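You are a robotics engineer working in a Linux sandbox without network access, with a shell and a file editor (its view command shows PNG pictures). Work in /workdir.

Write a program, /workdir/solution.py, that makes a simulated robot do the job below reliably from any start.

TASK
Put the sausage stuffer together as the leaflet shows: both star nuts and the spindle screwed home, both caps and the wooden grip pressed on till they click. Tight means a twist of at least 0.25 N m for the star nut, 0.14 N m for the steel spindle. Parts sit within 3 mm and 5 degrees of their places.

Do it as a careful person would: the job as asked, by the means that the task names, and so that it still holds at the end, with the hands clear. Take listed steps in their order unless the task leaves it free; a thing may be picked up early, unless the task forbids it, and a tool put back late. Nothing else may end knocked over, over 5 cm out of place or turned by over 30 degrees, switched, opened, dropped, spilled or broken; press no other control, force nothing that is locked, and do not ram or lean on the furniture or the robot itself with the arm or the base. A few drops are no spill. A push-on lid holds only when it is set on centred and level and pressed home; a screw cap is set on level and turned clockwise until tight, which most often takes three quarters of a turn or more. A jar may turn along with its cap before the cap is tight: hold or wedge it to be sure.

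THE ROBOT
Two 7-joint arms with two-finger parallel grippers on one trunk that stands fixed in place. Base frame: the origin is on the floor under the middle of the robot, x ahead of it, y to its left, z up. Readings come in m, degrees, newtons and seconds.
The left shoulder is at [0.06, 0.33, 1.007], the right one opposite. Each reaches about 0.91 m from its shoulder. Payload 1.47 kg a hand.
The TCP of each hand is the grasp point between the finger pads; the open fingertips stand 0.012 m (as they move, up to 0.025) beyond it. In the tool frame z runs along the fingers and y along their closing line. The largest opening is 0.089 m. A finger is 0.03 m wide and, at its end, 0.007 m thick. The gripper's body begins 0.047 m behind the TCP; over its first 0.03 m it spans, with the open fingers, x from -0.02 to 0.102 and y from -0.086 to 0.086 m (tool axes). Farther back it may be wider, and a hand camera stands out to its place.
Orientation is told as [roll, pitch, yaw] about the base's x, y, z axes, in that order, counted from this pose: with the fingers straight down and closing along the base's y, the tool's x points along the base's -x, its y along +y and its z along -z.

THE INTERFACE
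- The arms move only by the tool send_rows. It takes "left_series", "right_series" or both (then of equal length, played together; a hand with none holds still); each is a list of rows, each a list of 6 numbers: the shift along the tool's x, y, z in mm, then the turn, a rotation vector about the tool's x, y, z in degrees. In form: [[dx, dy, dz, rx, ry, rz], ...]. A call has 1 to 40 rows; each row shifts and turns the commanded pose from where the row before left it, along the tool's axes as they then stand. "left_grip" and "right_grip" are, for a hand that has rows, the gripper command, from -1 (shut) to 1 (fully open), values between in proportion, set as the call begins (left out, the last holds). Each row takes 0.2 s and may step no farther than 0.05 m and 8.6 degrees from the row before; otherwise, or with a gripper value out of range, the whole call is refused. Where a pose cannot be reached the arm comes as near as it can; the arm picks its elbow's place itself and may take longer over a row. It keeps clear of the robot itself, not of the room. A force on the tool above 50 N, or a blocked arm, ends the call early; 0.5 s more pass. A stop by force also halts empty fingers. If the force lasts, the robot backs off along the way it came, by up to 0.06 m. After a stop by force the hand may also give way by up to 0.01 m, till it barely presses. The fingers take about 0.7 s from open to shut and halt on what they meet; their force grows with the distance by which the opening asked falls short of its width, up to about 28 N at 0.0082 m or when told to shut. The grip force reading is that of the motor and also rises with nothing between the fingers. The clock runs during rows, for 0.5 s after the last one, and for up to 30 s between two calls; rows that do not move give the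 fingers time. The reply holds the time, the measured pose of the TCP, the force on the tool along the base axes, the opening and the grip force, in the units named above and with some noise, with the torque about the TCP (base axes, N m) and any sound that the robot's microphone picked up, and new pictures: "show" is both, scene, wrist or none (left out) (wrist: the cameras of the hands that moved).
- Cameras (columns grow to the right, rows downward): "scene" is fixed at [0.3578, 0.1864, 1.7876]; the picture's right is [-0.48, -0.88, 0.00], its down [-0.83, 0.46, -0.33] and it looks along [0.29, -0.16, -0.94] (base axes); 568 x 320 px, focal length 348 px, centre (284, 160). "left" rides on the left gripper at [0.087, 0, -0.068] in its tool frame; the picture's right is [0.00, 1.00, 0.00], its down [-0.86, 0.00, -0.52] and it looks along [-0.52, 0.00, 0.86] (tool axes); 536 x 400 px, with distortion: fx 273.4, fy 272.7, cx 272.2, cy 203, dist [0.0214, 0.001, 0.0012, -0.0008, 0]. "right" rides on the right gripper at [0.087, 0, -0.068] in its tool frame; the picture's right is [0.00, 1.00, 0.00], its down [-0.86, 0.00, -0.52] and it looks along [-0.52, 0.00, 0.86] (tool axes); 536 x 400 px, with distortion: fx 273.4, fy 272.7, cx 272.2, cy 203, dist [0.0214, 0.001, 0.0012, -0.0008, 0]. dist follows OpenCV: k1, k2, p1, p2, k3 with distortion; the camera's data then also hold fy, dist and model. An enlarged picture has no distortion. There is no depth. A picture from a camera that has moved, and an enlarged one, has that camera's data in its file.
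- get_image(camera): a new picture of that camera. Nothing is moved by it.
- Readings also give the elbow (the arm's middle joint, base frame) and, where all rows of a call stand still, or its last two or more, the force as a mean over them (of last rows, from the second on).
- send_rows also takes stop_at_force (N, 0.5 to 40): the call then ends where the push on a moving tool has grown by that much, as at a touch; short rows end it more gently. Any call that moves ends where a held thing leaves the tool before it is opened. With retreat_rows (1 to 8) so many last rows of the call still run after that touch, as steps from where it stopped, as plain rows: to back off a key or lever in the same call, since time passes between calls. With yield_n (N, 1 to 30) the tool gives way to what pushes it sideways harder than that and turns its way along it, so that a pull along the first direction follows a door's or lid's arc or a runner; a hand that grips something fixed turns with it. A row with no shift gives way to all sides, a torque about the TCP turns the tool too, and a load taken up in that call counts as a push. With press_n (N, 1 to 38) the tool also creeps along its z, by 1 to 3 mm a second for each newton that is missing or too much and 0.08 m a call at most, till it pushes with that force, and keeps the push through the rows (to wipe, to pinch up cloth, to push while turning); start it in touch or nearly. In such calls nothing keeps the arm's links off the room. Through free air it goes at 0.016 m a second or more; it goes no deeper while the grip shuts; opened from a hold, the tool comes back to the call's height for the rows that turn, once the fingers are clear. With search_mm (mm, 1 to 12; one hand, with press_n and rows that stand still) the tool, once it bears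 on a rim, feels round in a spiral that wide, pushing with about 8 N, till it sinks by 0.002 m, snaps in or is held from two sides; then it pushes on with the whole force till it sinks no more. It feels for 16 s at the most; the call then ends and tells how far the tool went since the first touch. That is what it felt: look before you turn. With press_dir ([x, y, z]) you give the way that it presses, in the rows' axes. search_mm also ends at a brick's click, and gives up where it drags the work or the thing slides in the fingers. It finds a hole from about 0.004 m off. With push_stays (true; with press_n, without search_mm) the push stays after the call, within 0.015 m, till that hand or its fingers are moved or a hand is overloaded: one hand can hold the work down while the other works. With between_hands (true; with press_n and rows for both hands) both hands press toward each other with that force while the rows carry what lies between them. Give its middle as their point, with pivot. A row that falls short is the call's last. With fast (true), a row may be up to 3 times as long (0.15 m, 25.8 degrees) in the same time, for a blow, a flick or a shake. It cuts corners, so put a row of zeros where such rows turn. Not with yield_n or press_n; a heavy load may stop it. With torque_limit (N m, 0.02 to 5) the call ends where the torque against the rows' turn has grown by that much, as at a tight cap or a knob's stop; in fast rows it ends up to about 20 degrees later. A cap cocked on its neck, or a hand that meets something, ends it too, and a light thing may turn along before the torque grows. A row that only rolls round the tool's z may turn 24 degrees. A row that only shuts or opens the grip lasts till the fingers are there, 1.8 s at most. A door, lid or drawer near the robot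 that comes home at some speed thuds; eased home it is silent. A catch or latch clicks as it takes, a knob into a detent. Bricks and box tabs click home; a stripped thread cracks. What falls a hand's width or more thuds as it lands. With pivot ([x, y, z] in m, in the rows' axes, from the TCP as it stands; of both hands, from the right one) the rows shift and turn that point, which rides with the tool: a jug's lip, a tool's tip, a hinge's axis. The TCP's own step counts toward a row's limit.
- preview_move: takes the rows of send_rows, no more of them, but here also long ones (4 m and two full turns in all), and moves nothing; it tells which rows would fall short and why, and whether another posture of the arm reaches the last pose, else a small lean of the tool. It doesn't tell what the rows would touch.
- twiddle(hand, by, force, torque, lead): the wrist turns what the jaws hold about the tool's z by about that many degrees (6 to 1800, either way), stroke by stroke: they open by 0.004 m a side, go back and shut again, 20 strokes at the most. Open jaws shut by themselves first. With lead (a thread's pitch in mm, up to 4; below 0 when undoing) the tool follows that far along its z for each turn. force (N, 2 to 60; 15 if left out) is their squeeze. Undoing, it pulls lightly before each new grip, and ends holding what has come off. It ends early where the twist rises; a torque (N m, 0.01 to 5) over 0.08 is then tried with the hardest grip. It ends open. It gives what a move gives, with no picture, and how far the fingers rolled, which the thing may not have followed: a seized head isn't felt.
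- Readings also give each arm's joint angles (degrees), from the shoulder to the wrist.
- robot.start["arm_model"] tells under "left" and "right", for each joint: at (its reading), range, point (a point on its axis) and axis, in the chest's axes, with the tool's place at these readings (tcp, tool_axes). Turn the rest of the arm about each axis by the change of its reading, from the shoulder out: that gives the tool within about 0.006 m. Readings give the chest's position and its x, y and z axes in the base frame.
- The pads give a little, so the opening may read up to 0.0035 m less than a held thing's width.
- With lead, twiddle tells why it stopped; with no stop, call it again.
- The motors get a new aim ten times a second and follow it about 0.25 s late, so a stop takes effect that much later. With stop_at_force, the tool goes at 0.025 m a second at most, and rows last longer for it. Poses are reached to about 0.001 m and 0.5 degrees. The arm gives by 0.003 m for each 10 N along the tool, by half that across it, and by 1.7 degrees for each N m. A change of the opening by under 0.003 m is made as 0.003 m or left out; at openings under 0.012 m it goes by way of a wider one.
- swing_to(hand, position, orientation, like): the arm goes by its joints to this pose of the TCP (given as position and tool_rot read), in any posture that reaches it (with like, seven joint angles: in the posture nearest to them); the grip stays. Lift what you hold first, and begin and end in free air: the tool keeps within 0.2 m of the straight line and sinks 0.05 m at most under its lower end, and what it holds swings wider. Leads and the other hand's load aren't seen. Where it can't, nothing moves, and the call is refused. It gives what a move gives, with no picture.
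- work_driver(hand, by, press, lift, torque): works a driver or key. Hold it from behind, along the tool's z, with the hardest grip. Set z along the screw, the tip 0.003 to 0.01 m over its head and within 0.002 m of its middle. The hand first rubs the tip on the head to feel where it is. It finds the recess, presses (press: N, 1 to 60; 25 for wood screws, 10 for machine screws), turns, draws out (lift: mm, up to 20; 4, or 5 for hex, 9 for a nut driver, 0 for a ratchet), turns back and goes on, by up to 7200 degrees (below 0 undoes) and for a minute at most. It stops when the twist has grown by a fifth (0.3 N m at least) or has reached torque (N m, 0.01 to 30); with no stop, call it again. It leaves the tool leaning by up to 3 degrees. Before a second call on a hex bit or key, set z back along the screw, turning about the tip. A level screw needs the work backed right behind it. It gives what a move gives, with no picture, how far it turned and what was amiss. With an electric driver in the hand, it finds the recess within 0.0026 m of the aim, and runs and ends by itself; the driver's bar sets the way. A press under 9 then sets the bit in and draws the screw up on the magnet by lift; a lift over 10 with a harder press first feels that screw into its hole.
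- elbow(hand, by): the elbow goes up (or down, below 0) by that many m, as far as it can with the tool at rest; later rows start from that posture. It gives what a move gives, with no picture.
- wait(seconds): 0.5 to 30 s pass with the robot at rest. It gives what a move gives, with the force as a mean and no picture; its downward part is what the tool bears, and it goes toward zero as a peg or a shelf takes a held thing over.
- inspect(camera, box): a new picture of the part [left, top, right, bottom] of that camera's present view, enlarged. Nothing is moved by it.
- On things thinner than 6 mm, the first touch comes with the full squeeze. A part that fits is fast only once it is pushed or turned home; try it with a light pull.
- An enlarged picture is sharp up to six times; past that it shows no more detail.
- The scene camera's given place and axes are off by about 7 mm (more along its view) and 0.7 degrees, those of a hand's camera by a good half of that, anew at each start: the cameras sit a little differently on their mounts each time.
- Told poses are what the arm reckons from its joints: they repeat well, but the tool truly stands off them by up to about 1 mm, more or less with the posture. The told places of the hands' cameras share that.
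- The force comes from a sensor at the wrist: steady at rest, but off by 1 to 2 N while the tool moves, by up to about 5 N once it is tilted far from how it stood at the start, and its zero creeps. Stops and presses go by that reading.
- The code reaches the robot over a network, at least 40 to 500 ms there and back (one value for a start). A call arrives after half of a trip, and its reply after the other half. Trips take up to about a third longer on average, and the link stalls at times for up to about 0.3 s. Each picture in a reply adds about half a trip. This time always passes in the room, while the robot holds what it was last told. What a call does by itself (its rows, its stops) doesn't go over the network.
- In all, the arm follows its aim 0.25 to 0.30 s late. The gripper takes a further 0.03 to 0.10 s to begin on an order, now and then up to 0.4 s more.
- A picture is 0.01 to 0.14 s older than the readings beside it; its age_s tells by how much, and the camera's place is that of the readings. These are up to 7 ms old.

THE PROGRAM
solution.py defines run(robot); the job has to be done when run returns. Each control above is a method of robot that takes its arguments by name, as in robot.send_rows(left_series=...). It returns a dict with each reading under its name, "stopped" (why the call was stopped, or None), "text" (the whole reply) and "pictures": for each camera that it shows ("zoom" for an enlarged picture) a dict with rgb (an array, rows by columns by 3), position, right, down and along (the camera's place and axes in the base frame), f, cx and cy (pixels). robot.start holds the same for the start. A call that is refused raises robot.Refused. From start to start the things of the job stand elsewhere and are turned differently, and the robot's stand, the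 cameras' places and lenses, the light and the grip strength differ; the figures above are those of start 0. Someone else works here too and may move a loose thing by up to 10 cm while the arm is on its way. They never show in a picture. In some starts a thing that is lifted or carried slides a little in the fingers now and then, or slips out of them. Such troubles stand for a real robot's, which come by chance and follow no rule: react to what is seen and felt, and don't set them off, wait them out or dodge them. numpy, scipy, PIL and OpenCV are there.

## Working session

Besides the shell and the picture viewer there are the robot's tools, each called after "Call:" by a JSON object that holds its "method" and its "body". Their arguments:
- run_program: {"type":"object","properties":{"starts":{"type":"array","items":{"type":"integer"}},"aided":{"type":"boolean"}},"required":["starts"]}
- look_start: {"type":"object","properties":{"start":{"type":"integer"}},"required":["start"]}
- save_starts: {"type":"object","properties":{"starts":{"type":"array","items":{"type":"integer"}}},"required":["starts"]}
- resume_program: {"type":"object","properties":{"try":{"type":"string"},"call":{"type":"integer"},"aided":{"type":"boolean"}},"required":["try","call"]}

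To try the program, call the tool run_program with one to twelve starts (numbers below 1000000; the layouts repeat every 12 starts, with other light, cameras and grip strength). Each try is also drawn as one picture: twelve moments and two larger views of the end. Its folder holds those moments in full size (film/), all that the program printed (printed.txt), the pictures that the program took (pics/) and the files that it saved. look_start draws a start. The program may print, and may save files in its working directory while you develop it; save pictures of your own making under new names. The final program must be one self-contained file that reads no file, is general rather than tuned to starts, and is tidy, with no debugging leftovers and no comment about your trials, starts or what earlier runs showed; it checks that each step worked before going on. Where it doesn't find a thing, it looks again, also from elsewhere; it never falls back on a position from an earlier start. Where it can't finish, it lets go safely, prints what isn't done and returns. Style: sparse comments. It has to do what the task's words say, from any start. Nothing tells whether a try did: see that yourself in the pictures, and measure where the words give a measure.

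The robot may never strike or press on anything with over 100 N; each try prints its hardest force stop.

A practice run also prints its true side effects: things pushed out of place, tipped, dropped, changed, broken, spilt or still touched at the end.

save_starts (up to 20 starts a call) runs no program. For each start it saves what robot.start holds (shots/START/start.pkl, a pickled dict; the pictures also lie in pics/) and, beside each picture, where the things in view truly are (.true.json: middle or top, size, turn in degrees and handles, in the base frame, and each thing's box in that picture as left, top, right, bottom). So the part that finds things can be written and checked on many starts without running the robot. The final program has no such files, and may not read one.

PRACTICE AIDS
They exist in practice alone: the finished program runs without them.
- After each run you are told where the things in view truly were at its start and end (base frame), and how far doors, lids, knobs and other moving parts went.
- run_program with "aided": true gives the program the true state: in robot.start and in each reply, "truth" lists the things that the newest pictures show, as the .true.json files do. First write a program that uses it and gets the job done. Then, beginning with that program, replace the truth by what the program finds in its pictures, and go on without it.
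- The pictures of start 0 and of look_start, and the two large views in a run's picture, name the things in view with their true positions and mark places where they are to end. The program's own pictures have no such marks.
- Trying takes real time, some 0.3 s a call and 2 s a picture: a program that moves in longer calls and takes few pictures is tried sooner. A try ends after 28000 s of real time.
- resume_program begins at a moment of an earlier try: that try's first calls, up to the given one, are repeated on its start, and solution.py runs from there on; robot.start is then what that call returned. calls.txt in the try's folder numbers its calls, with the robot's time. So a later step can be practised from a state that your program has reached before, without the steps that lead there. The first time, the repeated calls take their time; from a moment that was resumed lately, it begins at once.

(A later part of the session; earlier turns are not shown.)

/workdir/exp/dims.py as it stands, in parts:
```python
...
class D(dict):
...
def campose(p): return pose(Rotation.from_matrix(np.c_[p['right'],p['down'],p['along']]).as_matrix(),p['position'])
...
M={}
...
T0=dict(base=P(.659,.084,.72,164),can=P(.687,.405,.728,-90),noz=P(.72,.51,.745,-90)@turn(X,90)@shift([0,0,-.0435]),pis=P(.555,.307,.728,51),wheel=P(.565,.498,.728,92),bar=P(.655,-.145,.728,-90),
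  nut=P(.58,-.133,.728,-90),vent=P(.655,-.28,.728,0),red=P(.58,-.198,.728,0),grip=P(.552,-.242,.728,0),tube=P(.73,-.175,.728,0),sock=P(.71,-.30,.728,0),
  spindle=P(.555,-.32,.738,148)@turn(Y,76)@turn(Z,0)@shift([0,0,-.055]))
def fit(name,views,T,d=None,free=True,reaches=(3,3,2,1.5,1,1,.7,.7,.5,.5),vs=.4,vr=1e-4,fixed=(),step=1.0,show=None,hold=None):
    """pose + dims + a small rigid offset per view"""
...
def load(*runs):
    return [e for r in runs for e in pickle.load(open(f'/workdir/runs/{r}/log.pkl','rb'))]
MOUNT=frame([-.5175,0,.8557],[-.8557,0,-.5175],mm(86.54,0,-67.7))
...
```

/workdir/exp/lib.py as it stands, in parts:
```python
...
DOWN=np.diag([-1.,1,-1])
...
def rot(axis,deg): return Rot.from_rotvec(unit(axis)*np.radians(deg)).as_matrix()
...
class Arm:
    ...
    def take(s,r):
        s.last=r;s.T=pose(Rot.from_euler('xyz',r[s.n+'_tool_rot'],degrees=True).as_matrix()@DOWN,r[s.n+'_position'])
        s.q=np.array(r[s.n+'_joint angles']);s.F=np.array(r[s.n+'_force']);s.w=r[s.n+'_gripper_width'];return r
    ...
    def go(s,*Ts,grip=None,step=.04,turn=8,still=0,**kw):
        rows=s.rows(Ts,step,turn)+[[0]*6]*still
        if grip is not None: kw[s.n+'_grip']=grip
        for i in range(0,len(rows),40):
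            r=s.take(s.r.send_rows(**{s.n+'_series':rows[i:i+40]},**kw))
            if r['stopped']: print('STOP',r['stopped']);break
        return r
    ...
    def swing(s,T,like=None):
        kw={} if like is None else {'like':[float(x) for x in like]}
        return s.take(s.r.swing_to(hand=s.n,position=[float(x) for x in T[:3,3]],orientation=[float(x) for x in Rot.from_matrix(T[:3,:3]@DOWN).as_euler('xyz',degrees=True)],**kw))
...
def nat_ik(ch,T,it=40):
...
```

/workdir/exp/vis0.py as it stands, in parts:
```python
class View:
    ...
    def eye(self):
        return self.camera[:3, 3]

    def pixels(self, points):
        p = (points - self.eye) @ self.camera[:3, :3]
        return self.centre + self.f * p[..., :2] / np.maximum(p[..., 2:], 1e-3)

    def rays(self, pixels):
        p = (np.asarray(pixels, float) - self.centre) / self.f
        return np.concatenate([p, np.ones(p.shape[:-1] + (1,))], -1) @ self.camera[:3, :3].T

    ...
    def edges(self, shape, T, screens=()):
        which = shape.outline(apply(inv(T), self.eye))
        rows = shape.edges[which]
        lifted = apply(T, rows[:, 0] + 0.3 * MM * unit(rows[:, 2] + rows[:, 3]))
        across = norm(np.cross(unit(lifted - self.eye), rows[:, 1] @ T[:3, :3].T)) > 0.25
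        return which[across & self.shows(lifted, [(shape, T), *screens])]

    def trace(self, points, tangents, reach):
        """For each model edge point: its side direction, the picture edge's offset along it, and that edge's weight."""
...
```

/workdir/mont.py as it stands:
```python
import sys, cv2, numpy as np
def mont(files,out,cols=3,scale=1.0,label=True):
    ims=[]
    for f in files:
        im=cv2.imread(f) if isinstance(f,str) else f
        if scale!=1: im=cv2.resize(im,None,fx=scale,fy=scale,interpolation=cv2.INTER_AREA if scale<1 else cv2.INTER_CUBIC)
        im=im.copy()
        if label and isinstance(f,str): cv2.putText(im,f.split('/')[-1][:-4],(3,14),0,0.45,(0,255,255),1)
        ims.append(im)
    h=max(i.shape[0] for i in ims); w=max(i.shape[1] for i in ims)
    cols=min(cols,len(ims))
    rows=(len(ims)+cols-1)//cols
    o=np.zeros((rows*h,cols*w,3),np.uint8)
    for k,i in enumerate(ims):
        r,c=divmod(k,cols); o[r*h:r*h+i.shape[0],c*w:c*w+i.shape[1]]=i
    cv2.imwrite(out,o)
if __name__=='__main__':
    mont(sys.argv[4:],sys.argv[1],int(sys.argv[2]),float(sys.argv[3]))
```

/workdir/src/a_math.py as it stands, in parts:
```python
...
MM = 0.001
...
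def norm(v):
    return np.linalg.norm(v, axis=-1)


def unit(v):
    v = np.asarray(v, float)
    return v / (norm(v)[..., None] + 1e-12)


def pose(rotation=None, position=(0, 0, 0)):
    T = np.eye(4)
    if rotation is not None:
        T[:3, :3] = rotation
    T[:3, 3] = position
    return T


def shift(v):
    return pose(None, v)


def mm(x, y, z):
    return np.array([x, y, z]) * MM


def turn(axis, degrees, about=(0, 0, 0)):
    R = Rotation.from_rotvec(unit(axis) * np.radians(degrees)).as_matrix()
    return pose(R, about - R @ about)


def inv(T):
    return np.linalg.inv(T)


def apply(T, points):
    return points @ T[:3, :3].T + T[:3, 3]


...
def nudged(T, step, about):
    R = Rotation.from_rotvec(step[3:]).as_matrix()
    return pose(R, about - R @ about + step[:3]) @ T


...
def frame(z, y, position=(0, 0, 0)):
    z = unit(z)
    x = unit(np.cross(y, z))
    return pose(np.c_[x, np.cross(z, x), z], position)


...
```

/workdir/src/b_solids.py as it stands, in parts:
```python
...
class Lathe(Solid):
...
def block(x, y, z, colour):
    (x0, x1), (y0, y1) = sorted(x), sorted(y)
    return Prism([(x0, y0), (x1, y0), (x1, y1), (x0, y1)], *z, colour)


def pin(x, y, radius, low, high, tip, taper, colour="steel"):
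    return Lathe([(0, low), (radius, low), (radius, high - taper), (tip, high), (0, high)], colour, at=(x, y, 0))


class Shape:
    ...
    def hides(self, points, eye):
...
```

```bash
cd /workdir; cat >> exp/dims.py <<'E'
def load4():
    log=load('006_start4','007_start4');x,C=pickle.load(open('/workdir/exp/cal4.pkl','rb'));k=-1
    for i,e in enumerate(log):
        if i==0 or e['arm']!=log[i-1]['arm'] or np.abs(log[i-1]['q']-e['q']).max()>1: k+=1
        e['C']=shift(-mm(.18,.7,-.06))@C[k];j=6*(e['arm']=='right')
        e['mount']=MOUNT@pose(Rotation.from_rotvec(x[j:j+3]/1e3).as_matrix(),x[j+3:j+6]/1e3)
    return log
def fmt(d): return ','.join(f'{k}={v:.2f}' for k,v in d.items())
M['base']=(lambda d:[block((-d.l,d.l),(-d.w,d.w),(d.f,d.h),'green'),
  Lathe([(d.ri,d.h2),(d.ro,d.h2),(d.ro,d.rh),(d.rc,d.rh),(d.ri,d.rch)],'green')]+[pin(s*d.rx,0,d.rr,d.h2,d.top,d.rt,d.rtp) for s in (-1,1)]+[pin(s*d.px,-d.py,d.pr,d.h2,d.ph,d.pt,d.ptp) for s in (-1,1)],
  dict(l=110,w=68,f=3,h=14.5,h2=15,ri=44.5,ro=50,rh=21,rc=46,rch=19,rx=80,rr=4.5,top=169,rt=3.3,rtp=2.5,px=26,py=53,pr=4,ph=41,pt=2,ptp=4))
E
cat > exp/d1.py <<'E'
exec(open('/workdir/exp/dims.py').read())
log=load4();ims=[]
pats=dict(base='base|ring|rodtop',can='can|outlet|handle',bar='bar|bush')
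for n in sys.argv[1:]:
    E=[e for e in log if re.match(f"({pats.get(n,n)})",e['tag'])];V=[View(e['pic'],e['C']) for e in E];sh=[]
    T,d,off,rs,c=fit(n,V,T0[n],show=sh,vs=.2,step=1.5 if n in('base','can','bar') else 1)
    print(n,T[:3,3]*1000,Rotation.from_matrix(T[:3,:3]).as_euler('xyz',degrees=True),fmt(d),rs.mean().round(2),off[:,:3].std()*1000)
    k=12//len(sys.argv[1:]);ims+=[sh[i] for i in np.linspace(len(sh)-1,0,k+1).astype(int)[:k]]
mont(ims,'/workdir/v/a.png',4,.8)
E
time python3 exp/d1.py base can noz pis wheel bar
```

```text
base [658.97  83.23 721.01] [  0.09  -0.1  163.71] l=109.64,w=67.63,f=3.09,h=13.53,h2=14.40,ri=45.21,ro=48.84,rh=21.88,rc=45.13,rch=22.64,rx=79.81,rr=3.88,top=168.09,rt=2.91,rtp=3.15,px=25.84,py=52.46,pr=2.83,ph=38.90,pt=2.25,ptp=0.57 0.32 0.16665941379953775
can [685.81 404.62 727.73] [ -0.06  -0.14 -89.96] ro=42.55,h=99.98,rc=41.52,m=58.21,ow=21.01,oy=49.69,oy0=41.47,oz0=8.04,oz1=47.66,hw=7.37,hy0=60.51,hy1=77.86,hz0=39.21,hz1=99.68,aw=5.07,a0=90.59,a1=95.77,b0=40.55,b1=46.31,ly1=56.70,ly0=53.77,lyc=56.67,fz=10.84,sx=19.41,lx=12.47 0.25 0.1669145314396964
noz [763.39 509.6  744.34] [ 89.87  -0.33 -90.03] h=16.36,c=13.89,t=3.02,r0=11.07,r1=8.04,l=86.36 0.38 0.07004052076643677
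pis [555.07 306.75 727.85] [ 0.    0.12 50.76] r=39.24,h0=11.32,rt=37.94,h=14.06,b=14.00,top=36.02,bc=9.42,bi=7.38,px=27.00,pr=2.48,ph=23.11,pt=1.47 0.43 0.1418113445590441
wheel [565.24 497.56 727.57] [-0.02  0.12 91.87] ri=33.90,ro=44.86,rit=35.85,rot=42.90,z0=1.06,z1=12.05,zc=9.00,px=39.41,pr=3.02,ph=26.14,pt=2.00,hub=13.43,sq=5.53,hz=12.05,sw=3.84,s0=2.28,s1=9.81 0.49 0.2326670409132791
bar [ 654.71 -145.3   728.63] [  0.03   0.   -89.95] l=96.76,w=14.95,h=13.59,bi=6.50,bo=12.96,top=31.84,bc=8.01,bch=30.27,hr=4.44,hx=79.91 0.57 0.08552335564260034
real	0m44.355s
user	0m58.558s
sys	0m0.447s
```

View /workdir/v/a.png

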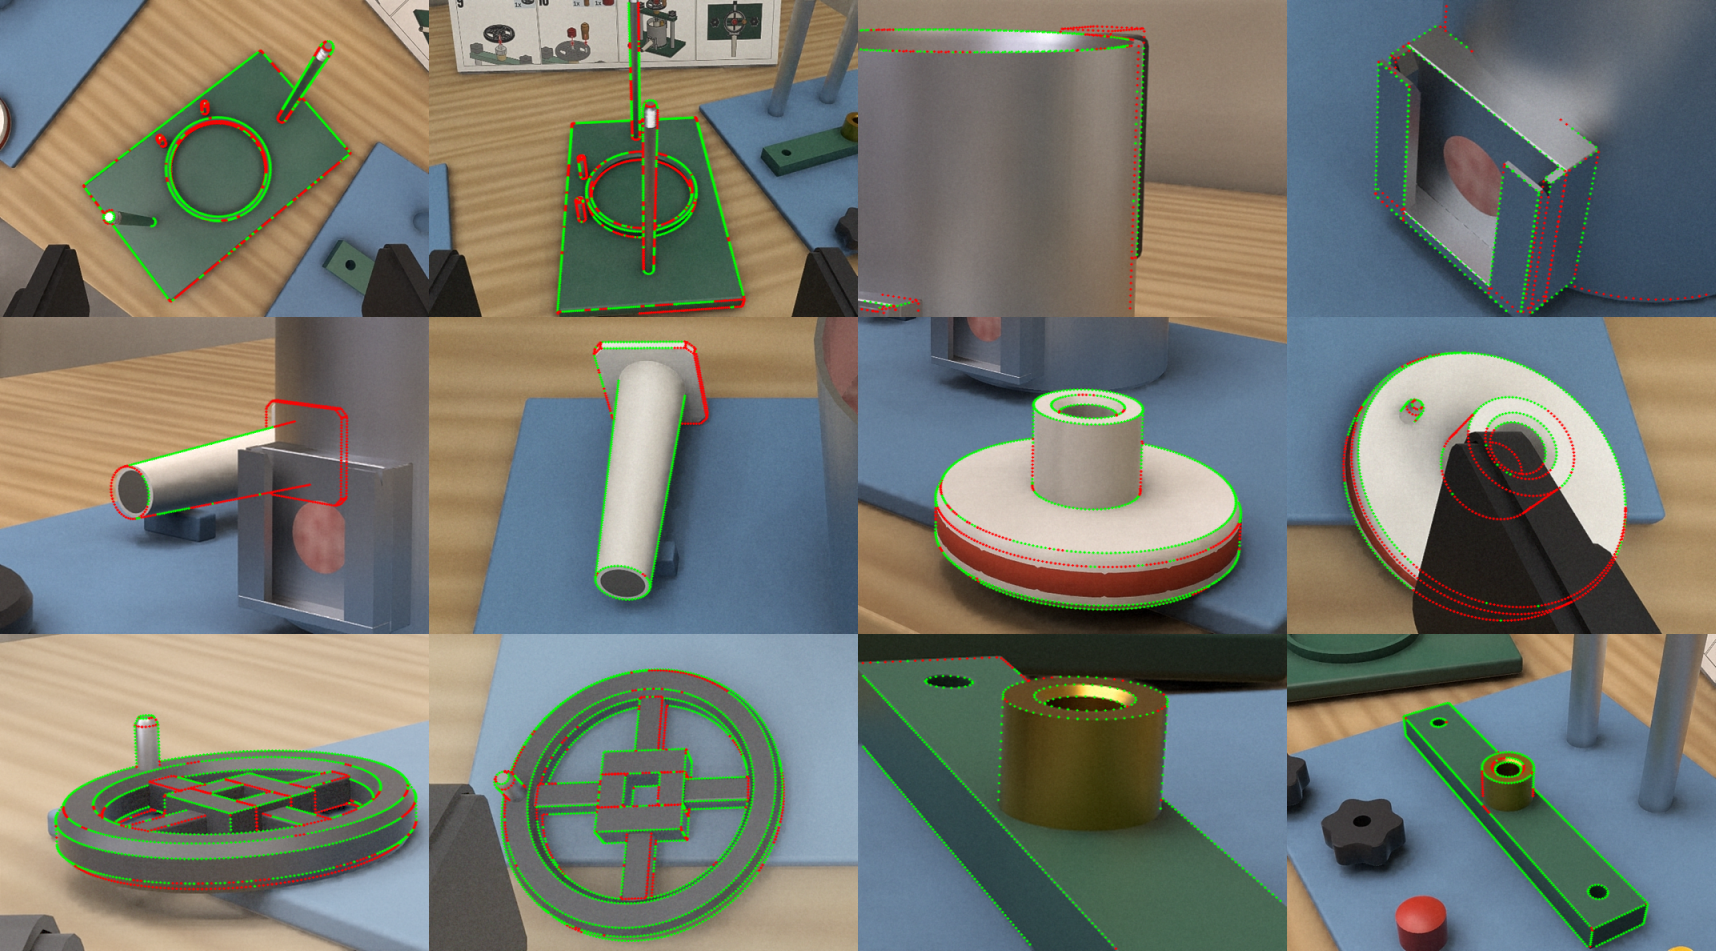

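```bash
cd /workdir; python3 exp/d1.py nut vent red grip tube sock spindle; cp v/a.png v/b.png; cat > exp/d2.py <<'E'
exec(open('/workdir/exp/dims.py').read())
log=load4();ims=[]
def adv(w): return np.sqrt(55**2-(w/2-8.99)**2)-42.04
for e in log:
    if e['tag'].startswith('finger') and e['arm']=='left':
        v=View(e['pic'],e['mount']);w=e['w']*1000;print(e['tag'],w,v.f)
        im=(255*(v.rgb[:,:,::-1]/255)**.5).astype(np.uint8).copy()
        for s in (-1,1):
            S=Shape([block((-15,15),(s*w/2,s*(w/2+7)),(adv(w)+12-38,adv(w)+12),'black')],1)
            p=S.edges[v.edges(S,np.eye(4)),0]
            for x,y in v.pixels(p): cv2.circle(im,(int(x*8),int(y*8)),8,(0,255,0),-1,cv2.LINE_AA,3)
        ims.append(im)
mont([ims[i] for i in (0,1,2,4,5,6)],'/workdir/v/a.png',3,1)
E
python3 exp/d2.py
```

```text
nut [ 579.69 -133.46  728.54] [ -0.35  -0.42 -90.02] r0=17.78,r1=2.21,z0=7.02,h=19.88,b=9.06,hr=4.36 0.36 0.07463669656287703
vent [ 654.76 -280.14  728.52] [-0.04  0.07 -4.06] r=6.98,h=26.00,t=5.51,tp=2.01 0.6 0.10288171075678933
red [ 579.83 -198.26  728.39] [ 0.01 -0.09 11.61] r=10.97,h=14.99,h1=18.58,top=18.00 0.54 0.10028180156780483
grip [ 551.89 -242.24  728.39] [-0.04  0.    0.06] r0=8.46,r1=8.40,z1=15.72,r2=10.45,z2=27.98,r3=9.50,z3=35.99,r4=4.99,h=40.01 0.62 0.11998820725434672
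tube [ 729.43 -175.29  728.7 ] [-0.03  0.06 -5.62] r=8.98,ri=4.53,rc=5.75,h=129.87,hc=128.63 0.7 0.11143269985200582
sock [ 709.56 -299.99  729.01] [ -0.08  -0.03 -12.34] r=10.57,ri=6.55,rc=7.09,h=30.02,hc=29.28 0.58 0.08822337729798274
spindle [ 600.32 -348.56  723.88] [ -1.16  75.34 146.95] t=3.94,r=5.81,c0=73.78,cr=15.76,c1=88.10,sq=4.79,s1=100.69,pr=2.65,top=109.88,pt=2.80 0.04 0.015876320540524583
finger1 88.8 593.3
finger1 88.8 593.3
finger0.3 57.9 593.6
finger0.3 57.9 593.9
finger-0.4 26.700000000000003 593.9
finger-0.8 8.1 593.9
finger-1 0.0 593.9
```

View /workdir/v/b.png

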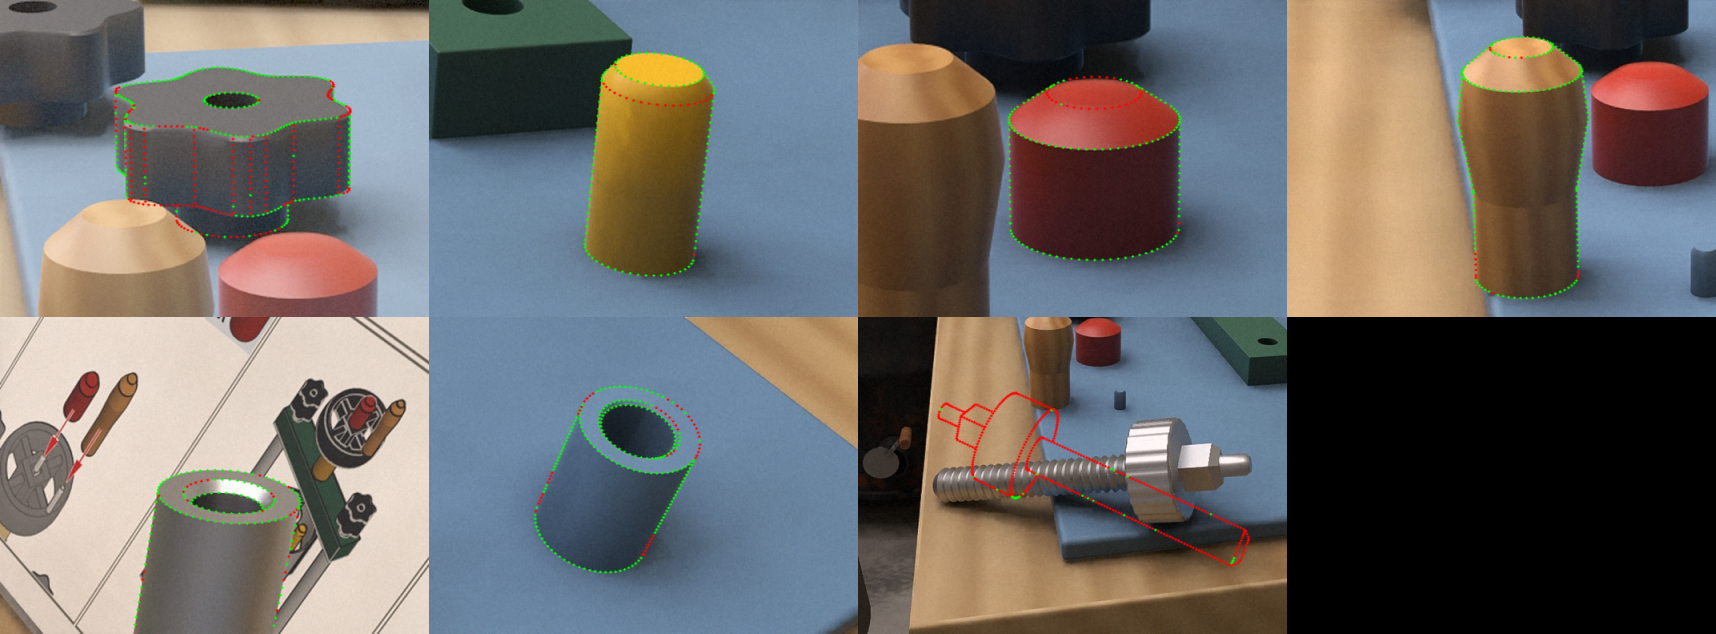

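View /workdir/v/a.png

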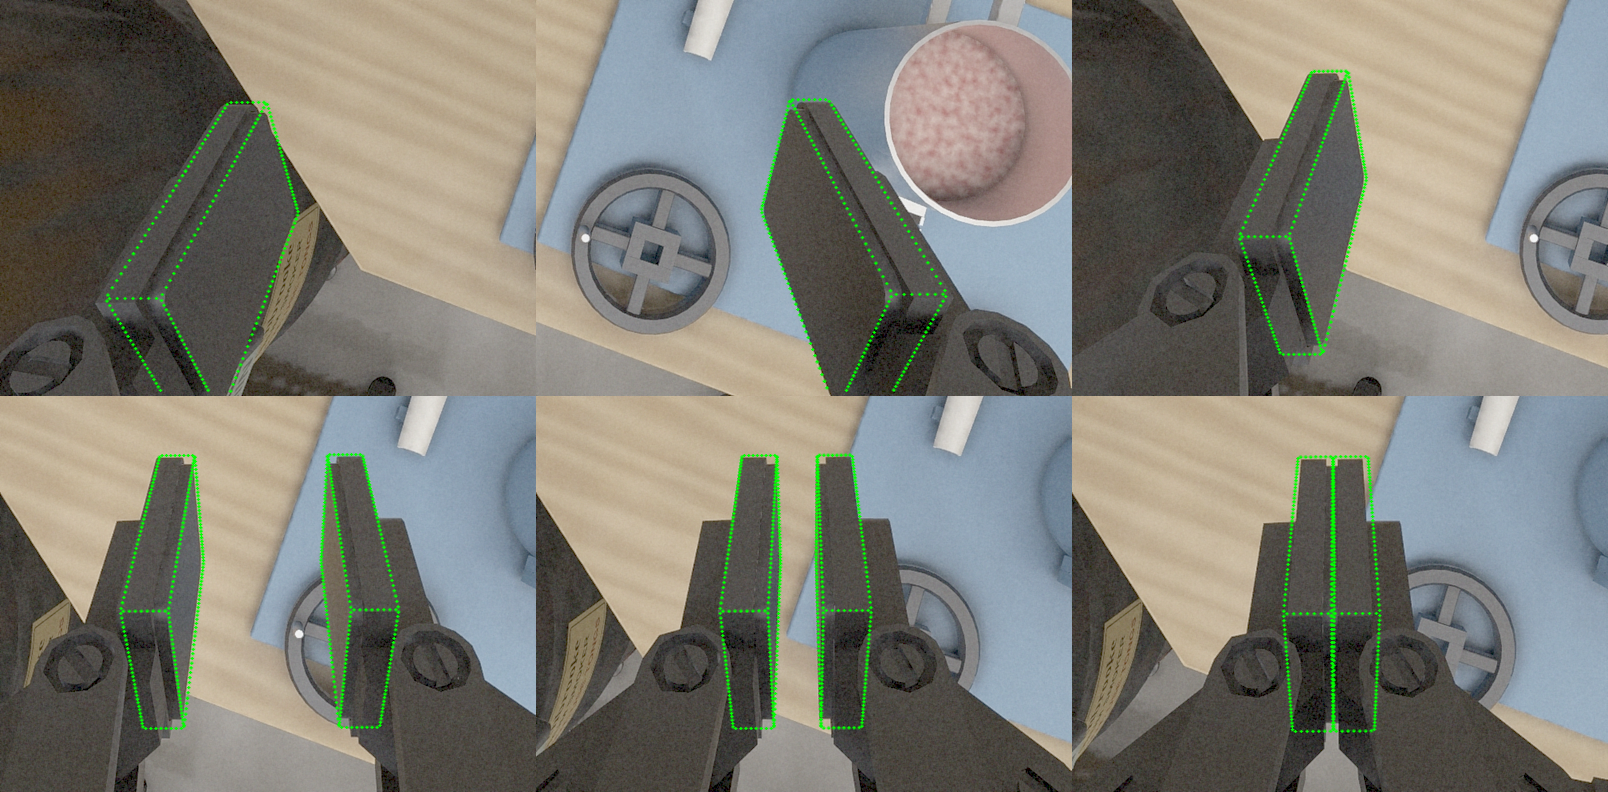

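```bash
cd /workdir; cat > exp/d3.py <<'E'
exec(open('/workdir/exp/dims.py').read())
log=load4();ims=[]
E=[e for e in log if e['tag'].startswith('spindle')];V=[View(e['pic'],e['C']) for e in E]
def tri(obs):
    A=0;b=0
    for v,uv in obs:
        d=unit(v.rays(uv));Q=np.eye(3)-np.outer(d,d);A=A+Q;b=b+Q@v.eye
    return np.linalg.solve(A,b)
v1,v2=View(log[70]['pic'],log[70]['C']),View(log[90]['pic'],log[90]['C'])
tip=tri([(v1,((762-429)/.8,239/.8)),(v2,((1378-1287)/.8,(494-317)/.8))]);top=tri([(v1,((529-429)/.8,92/.8)),(v2,((1653-1287)/.8,(449-317)/.8))]);print(tip,top,norm(top-tip))
best=None
for roll in (0,22,45,67):
    sh=[];r=fit('spindle',V,frame(top-tip,Z,tip)@turn(Z,roll),show=sh,vs=.2);print(roll,r[3].mean())
    if best is None or r[3].mean()>best[0][3].mean(): best=r,sh
print(fmt(best[0][1]));ims+=[best[1][1],best[1][-1]]
def adv(w): return np.sqrt(55**2-(w/2-8.99)**2)-42.04
def fing(d,w):
    a=adv(w);h=w/2
    return [x for s in (-1,1) for x in (block((-d.px,d.px),(s*(h+d.y0),s*(h+d.y1)),(a-d.pz0,a+d.pz),'black'),block((-d.fx,d.fx),(s*(h+d.y1),s*(h+d.y2)),(a-26,a+d.fz),'black'),block((-d.rx,d.rx),(s*(h+d.y2),s*(h+d.y3)),(a-36,a-d.rz),'black'))]
d=D(px=15.01,y0=0.01,y1=2.01,pz0=25.01,pz=10.52,fx=16.01,fz=12.01,y2=7.01,rx=8.01,y3=13.02,rz=5.01)
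E=[e for e in log if e['tag'].startswith('finger') and e['w']>.001];V=[View(e['pic'],e['mount']) for e in E]
off=np.zeros((2,6))
for it,reach in enumerate((2,2,1.5,1,1,.6,.6,.4,.4)):
    n=12+len(d);H=np.zeros((n,n));g=np.zeros(n)
    for e,v in zip(E,V):
        k=int(e['arm']=='right');T=nudged(np.eye(4),off[k],np.zeros(3));w=e['w']*1000
        S=Shape(fing(d,w),1);i=v.edges(S,T);r_=S.edges[i];p=apply(T,r_[:,0]);way=v.eye-p
        side=unit(np.cross(way,r_[:,1]));sil=~(S.hides(r_[:,0]+side*.0005-way*.6,apply(inv(T),v.eye))&S.hides(r_[:,0]-side*.0005-way*.6,apply(inv(T),v.eye)))&(p[:,2]>(adv(w)-20)*MM)
        i=i[sil];p=p[sil]
        side,r,wt=v.trace(p,S.edges[i,1],reach*MM);wt=wt/(1+(r/(reach*MM/3))**2)**2
        J=np.zeros((len(p),n));J[:,6*k:6*k+6]=np.c_[side,np.cross(p,side)]
        for j,key in enumerate(d):
            d2=D(d);d2[key]+=1e-5;S2=Shape(fing(d2,w),1)
            if len(S2.edges)==len(S.edges): J[:,12+j]=((S2.edges[i,0]-S.edges[i,0])/1e-8*side).sum(1)
        H+=J.T@(J*wt[:,None])/(.2*MM)**2;g+=J.T@(wt*r)/(.2*MM)**2
        if it==8:
            print(e['arm'],w,len(p),wt.mean().round(2),(np.sqrt((wt*r*r).sum()/wt.sum())*1000).round(3))
            im=(255*(v.rgb[:,:,::-1]/255)**.5).astype(np.uint8).copy()
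            for (x,y),q in zip(v.pixels(p),wt): cv2.circle(im,(int(x*8),int(y*8)),8,(0,255,0) if q>.3 else (0,0,255),-1,cv2.LINE_AA,3)
            if k: ims.append(im)
    pr=np.r_[np.tile(np.r_[[1/(.5*MM)**2]*3,[1/.001**2]*3],2),np.ones(len(d))/MM**2];g[:12]-=pr[:12]*off.ravel()
    x=np.linalg.solve(H+np.diag(pr),g);off+=x[:12].reshape(2,6)
    for j,key in enumerate(d): d[key]+=x[12+j]/MM
print(fmt(d),off*1000,np.sqrt(np.diag(np.linalg.inv(H[:6,:6])))*1000)
mont(ims[:3]+ims[5:],'/workdir/v/a.png',3,1)
E
python3 exp/d3.py
```

```text
[ 0.51 -0.3   0.73] [ 0.6  -0.34  0.75] 0.10980608174382102
0 0.2502384076172391
22 0.24991409649213434
45 0.24945502058262742
67 0.22344816497052852
t=4.38,r=5.79,c0=74.80,cr=15.98,c1=87.82,sq=5.04,s1=100.33,pr=3.38,top=109.69,pt=2.01
left 88.8 140 0.39 0.052
left 88.8 140 0.78 0.024
left 57.9 113 0.72 0.033
left 57.9 113 0.71 0.02
left 26.700000000000003 235 0.19 0.128
left 8.1 249 0.62 0.046
right 88.8 140 0.54 0.044
right 88.8 138 0.74 0.034
right 57.9 112 0.75 0.026
right 57.9 112 0.73 0.029
right 26.700000000000003 232 0.18 0.129
right 8.1 203 0.61 0.041
px=13.88,y0=-0.04,y1=1.17,pz0=25.01,pz=10.91,fx=16.65,fz=9.62,y2=6.85,rx=8.66,y3=13.81,rz=4.88 [[-0.48 -0.2   0.25  0.4  -0.17 -0.36]
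 [-0.4  -0.34 -0.26  0.71 -0.04 -1.32]] [0.03 0.02 0.04 0.85 2.48 0.77]
```

View /workdir/v/a.png

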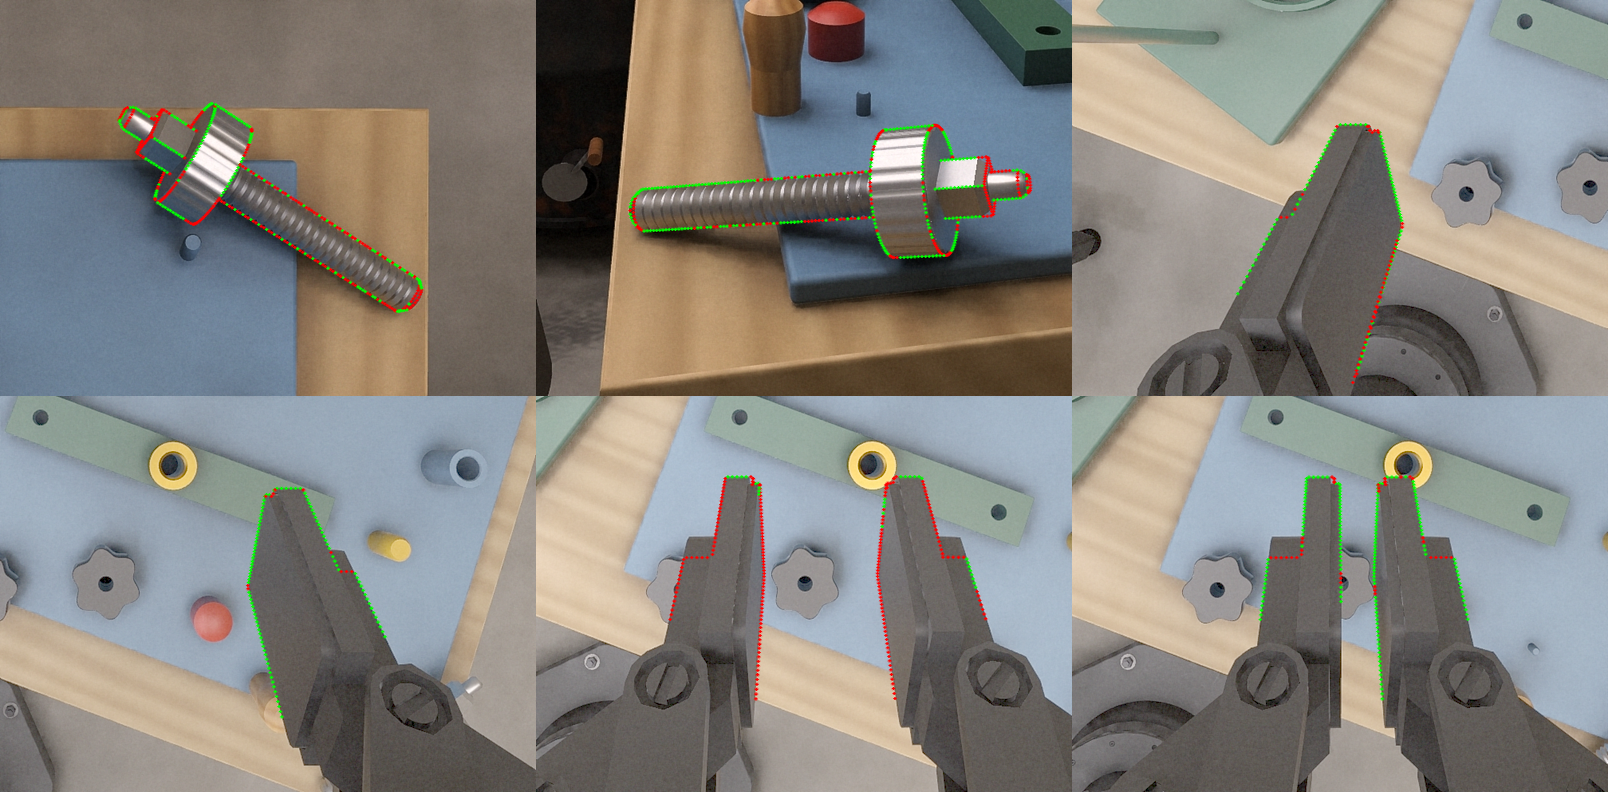

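```bash
cd /workdir
cat > exp/e4.py <<'E'
def run(robot):
    L,Rr=Arm(robot,'left'),Arm(robot,'right')
    log=[];out=open('out.txt','w')
    def P(*a): print(*a,file=out,flush=True)
    def rec(a,tag,r):
        p=list(r['pictures'].values())[0]
        log.append(dict(tag=tag,arm=a.n,T=a.T.copy(),q=a.q,w=a.w,pic=p))
    def truth(n='stuffer base'):
        t=[t for t in robot.get_image(camera='scene')['truth'] if t['name']==n][0];P(n,t['centre'],t['yaw'],t['tilt']);return pose(rot([0,0,1],t['yaw']),[*t['centre'][:2],t['foot_top_z'][0]])
    def st(tag): P(tag,L.T[:3,3],L.F,L.last['left_torque'],L.w,L.last['left_grasp_force'],L.last['stopped'],{k:v for k,v in L.last.items() if not k.startswith(('left','right','chest','text','truth','pic','clock','stopped'))})
    def V(yaw,p): return pose(rot([0,0,1],180+yaw)@DOWN,p)
    for a,sg in ((L,1),(Rr,-1)):
        T=V(0,[0.4,0.45*sg,1.08]);a.swing(T,nat_ik(a.chain,T)[0][0])
    T=pose(rot([0,0,1],-20)@rot([0,1,0],-90)@V(0,[0,0,0])[:3,:3],[.72,.1,1.15]);L.swing(T,nat_ik(L.chain,T)[0][0])
    sc=robot.start['pictures']['scene']
    for roll,g in ((0,1),(0,-.5),(90,1),(170,1)):
        L.go(T@pose(rot([0,0,1],roll)),grip=g,still=4)
        p=(inv(campose(sc))@L.T@[0.02,0,-.1,1]);u,v=sc['cx']+sc['f']*p[0]/p[2],sc['cy']+sc['f']*p[1]/p[2]
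        rec(L,f'hand{roll}',robot.inspect(camera='scene',box=[u-100,max(0,v-85),u+100,min(320,v+85)]))
    B=truth();c=B[:3,3];yaw=np.degrees(np.arctan2(B[1,0],B[0,0]))+90-45
    T=V(yaw,[c[0]-.03,c[1],.95]);L.swing(T,nat_ik(L.chain,T)[0][0])
    L.go(V(yaw,[c[0],c[1],.92]),V(yaw,[c[0],c[1],.78]),grip=0.2);st('above')
    L.go(V(yaw,[c[0],c[1],.74]),stop_at_force=4);st('touch')
    T=L.T.copy();T[2,3]+=.001
    L.go(T,grip=1,still=5);st('opened')
    rec(L,'in',robot.get_image(camera='left'))
    T[2,3]+=.015;L.go(T,step=.003,still=3);st('lift');truth()
    T[0,3]-=.08;L.go(T,step=.01,still=3);st('drag');truth()
    T=T@pose(rot([0,0,1],20));L.go(T,turn=3,still=3);st('turn');truth()
    T[2,3]-=.015;L.go(T,step=.003,still=3);st('down')
    L.go(T,grip=.2,still=4);st('closed');T[2,3]=.95;L.go(T);truth()
    C=truth('filled canister');h=(C@[0,.0585,.1,1])[:3]
    L.go(V(2,h+[0,0,.08]),V(2,h+[0,0,-.008]),grip=-.2);L.go(L.T,grip=-1,still=4);st('can')
    L.go(V(2,h+[0,0,.05]),step=.01,still=3);st('can up');truth('filled canister');rec(L,'can',robot.get_image(camera='left'))
    L.take(robot.wait(seconds=5));truth('filled canister')
    L.go(V(2,h+[0,0,-.008]),step=.01,stop_at_force=10);L.go(L.T,grip=-.2,still=4);L.go(V(2,h+[0,0,.08]))
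    pickle.dump(log,open('log.pkl','wb'))
E
cat exp/lib.py exp/e4.py > solution.py
```

```text
(no output)
```

Call:
{"method": "run_program", "body": {"starts": [8], "aided": true}}

```text
start 8: the program ran to its end; ended at 68 s after 38 calls; force stops 0; side effects: none; picture: runs/008_start8/film.png
truly, at the start (base frame, m): stuffer base middle [0.688, 0.111, 0.805], turned -90.0 degrees; filled canister middle [0.697, 0.405, 0.778], turned -90.0 degrees; white nozzle middle [0.8, 0.451, 0.733], turned -173.0 degrees; white piston middle [0.553, 0.37, 0.746], turned 164.0 degrees; green crossbar middle [0.655, -0.145, 0.744], turned -90.0 degrees; spacer tube middle [0.73, -0.105, 0.793], turned -90.0 degrees; spacer tube middle [0.73, -0.175, 0.793], turned -90.0 degrees; black handwheel middle [0.6, 0.505, 0.741], turned -90.0 degrees; star nut middle [0.532, -0.074, 0.73], turned -72.0 degrees; star nut middle [0.591, -0.186, 0.738], turned -146.0 degrees; yellow vent cap middle [0.738, -0.299, 0.741], turned 66.0 degrees; steel spindle middle [0.664, -0.298, 0.741], turned 48.0 degrees; red wheel cap middle [0.548, -0.242, 0.737], turned 10.0 degrees; wooden grip middle [0.808, -0.238, 0.74], turned -10.0 degrees; canister board middle [0.66, 0.405, 0.728], turned -90.0 degrees; press parts board middle [0.66, -0.185, 0.739], turned -90.0 degrees
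truly, at the end (base frame, m): stuffer base middle [0.68, 0.109, 0.805], turned -87.0 degrees; filled canister middle [0.741, 0.406, 0.778], turned -88.0 degrees; white nozzle middle [0.8, 0.451, 0.733], turned -173.0 degrees; white piston middle [0.553, 0.37, 0.746], turned 164.0 degrees; green crossbar middle [0.655, -0.145, 0.744], turned -90.0 degrees; spacer tube middle [0.73, -0.105, 0.793], turned -90.0 degrees; spacer tube middle [0.73, -0.175, 0.793], turned -90.0 degrees; black handwheel middle [0.6, 0.505, 0.741], turned -90.0 degrees; star nut middle [0.532, -0.074, 0.73], turned -72.0 degrees; star nut middle [0.591, -0.186, 0.738], turned -146.0 degrees; yellow vent cap middle [0.738, -0.299, 0.741], turned 66.0 degrees; steel spindle middle [0.664, -0.298, 0.741], turned 48.0 degrees; red wheel cap middle [0.548, -0.242, 0.737], turned 10.0 degrees; wooden grip middle [0.808, -0.238, 0.74], turned -10.0 degrees; canister board middle [0.66, 0.405, 0.728], turned -90.0 degrees; leaflet middle [1.018, 0.06, 0.853], turned -101.0 degrees
STOP stopped in row 2 (left hand): the force on the tool changed by as much as was asked; the commanded pose now lies on the row's line, as far along as the tool got
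STOP stopped in row 2 (left hand): the force on the tool changed by as much as was asked; the commanded pose now lies on the row's line, as far along as the tool got
```

```bash
cd /workdir; d=$(ls -d runs/* | tail -1); cat $d/out.txt | sed 's/  */ /g' | cut -c1-400; cat > exp/d4.py <<'E'
exec(open('/workdir/exp/dims.py').read())
log=load(sys.argv[1][5:]);ims=[]
for e in log:
    if e['tag'].startswith('hand'):
        v=View(e['pic'],inv(e['T'])@campose(e['pic']));side=e['tag']=='hand90';print(v.eye)
        zz,aa=np.meshgrid(np.arange(-240,40,.5),np.arange(-110,140,.5));p=np.stack([aa*side,aa*(not side),zz],-1)*MM
        im=cv2.remap(v.rgb[:,:,::-1],v.pixels(p).astype(np.float32),None,cv2.INTER_CUBIC);im=(255*(im/255)**.6).astype(np.uint8).copy()
        for a in range(-100,140,20): cv2.line(im,(0,(a+110)*2),(560,(a+110)*2),(0,160,0) if a%100 else (0,0,255),1)
        for z in range(-240,40,20): cv2.line(im,((z+240)*2,0),((z+240)*2,500),(0,160,0) if z%100 else (0,0,255),1)
        ims.append(im)
    else: ims.append(e['pic']['rgb'][:,:,::-1])
mont(ims,'/workdir/v/a.png',3,1)
E
python3 exp/d4.py $d
```

```text
stuffer base [0.688, 0.111, 0.805] -90.0 0
above [0.6882 0.1107 0.7805] [-0.3 0.3 0.2] [-0.06, -0.04, 0.0] 0.0536 0.0 None {}
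touch [0.6875 0.1114 0.7575] [-0.2 0.3 1.1] [-0.06, -0.02, -0.01] 0.0536 0.9 stopped in row 2 (left hand): the force on the tool changed by as much as was asked; the commanded pose now lies on the row's line, as far along as the tool got {}
opened [0.6875 0.1114 0.7576] [0.8 0.1 0.1] [-0.02, -0.02, 0.03] 0.0885 0.1 None {}
lift [0.6874 0.1114 0.773 ] [-0.5 0. 0.4] [0.0, -0.07, -0.01] 0.0885 0.0 None {}
stuffer base [0.688, 0.111, 0.805] -90.0 0
drag [0.6069 0.1117 0.7734] [-0.2 0. 0.5] [0.0, -0.02, -0.01] 0.0885 0.1 None {}
stuffer base [0.688, 0.11, 0.805] -90.0 0
turn [0.6079 0.1112 0.7737] [-0.1 0. 0.3] [-0.01, -0.01, 0.0] 0.0885 0.0 None {}
stuffer base [0.688, 0.11, 0.805] -90.0 0
down [0.6073 0.1113 0.7589] [-0.3 0.2 0.3] [-0.04, -0.04, 0.0] 0.0885 0.0 None {}
closed [0.6183 0.1162 0.7646] [13.8 3.8 2.3] [0.06, -0.34, -0.24] 0.0562 8.1 None {}
stuffer base [0.68, 0.109, 0.805] -87.0 0
filled canister [0.697, 0.405, 0.778] -90.0 0
can [0.7554 0.4058 0.8199] [-0.9 1.2 0.9] [-0.01, 0.07, -0.11] 0.016 27.6 None {}
can up [0.7555 0.4049 0.8782] [-0.2 0. -6.2] [0.0, -0.26, -0.01] 0.016 28.2 None {}
filled canister [0.721, 0.405, 0.804] -88.0 35
filled canister [0.721, 0.405, 0.804] -88.0 36
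[ 0.65  0.05 -0.27]
[ 0.66  0.05 -0.27]
[ 0.05 -0.65 -0.27]
[-0.64 -0.16 -0.27]
```

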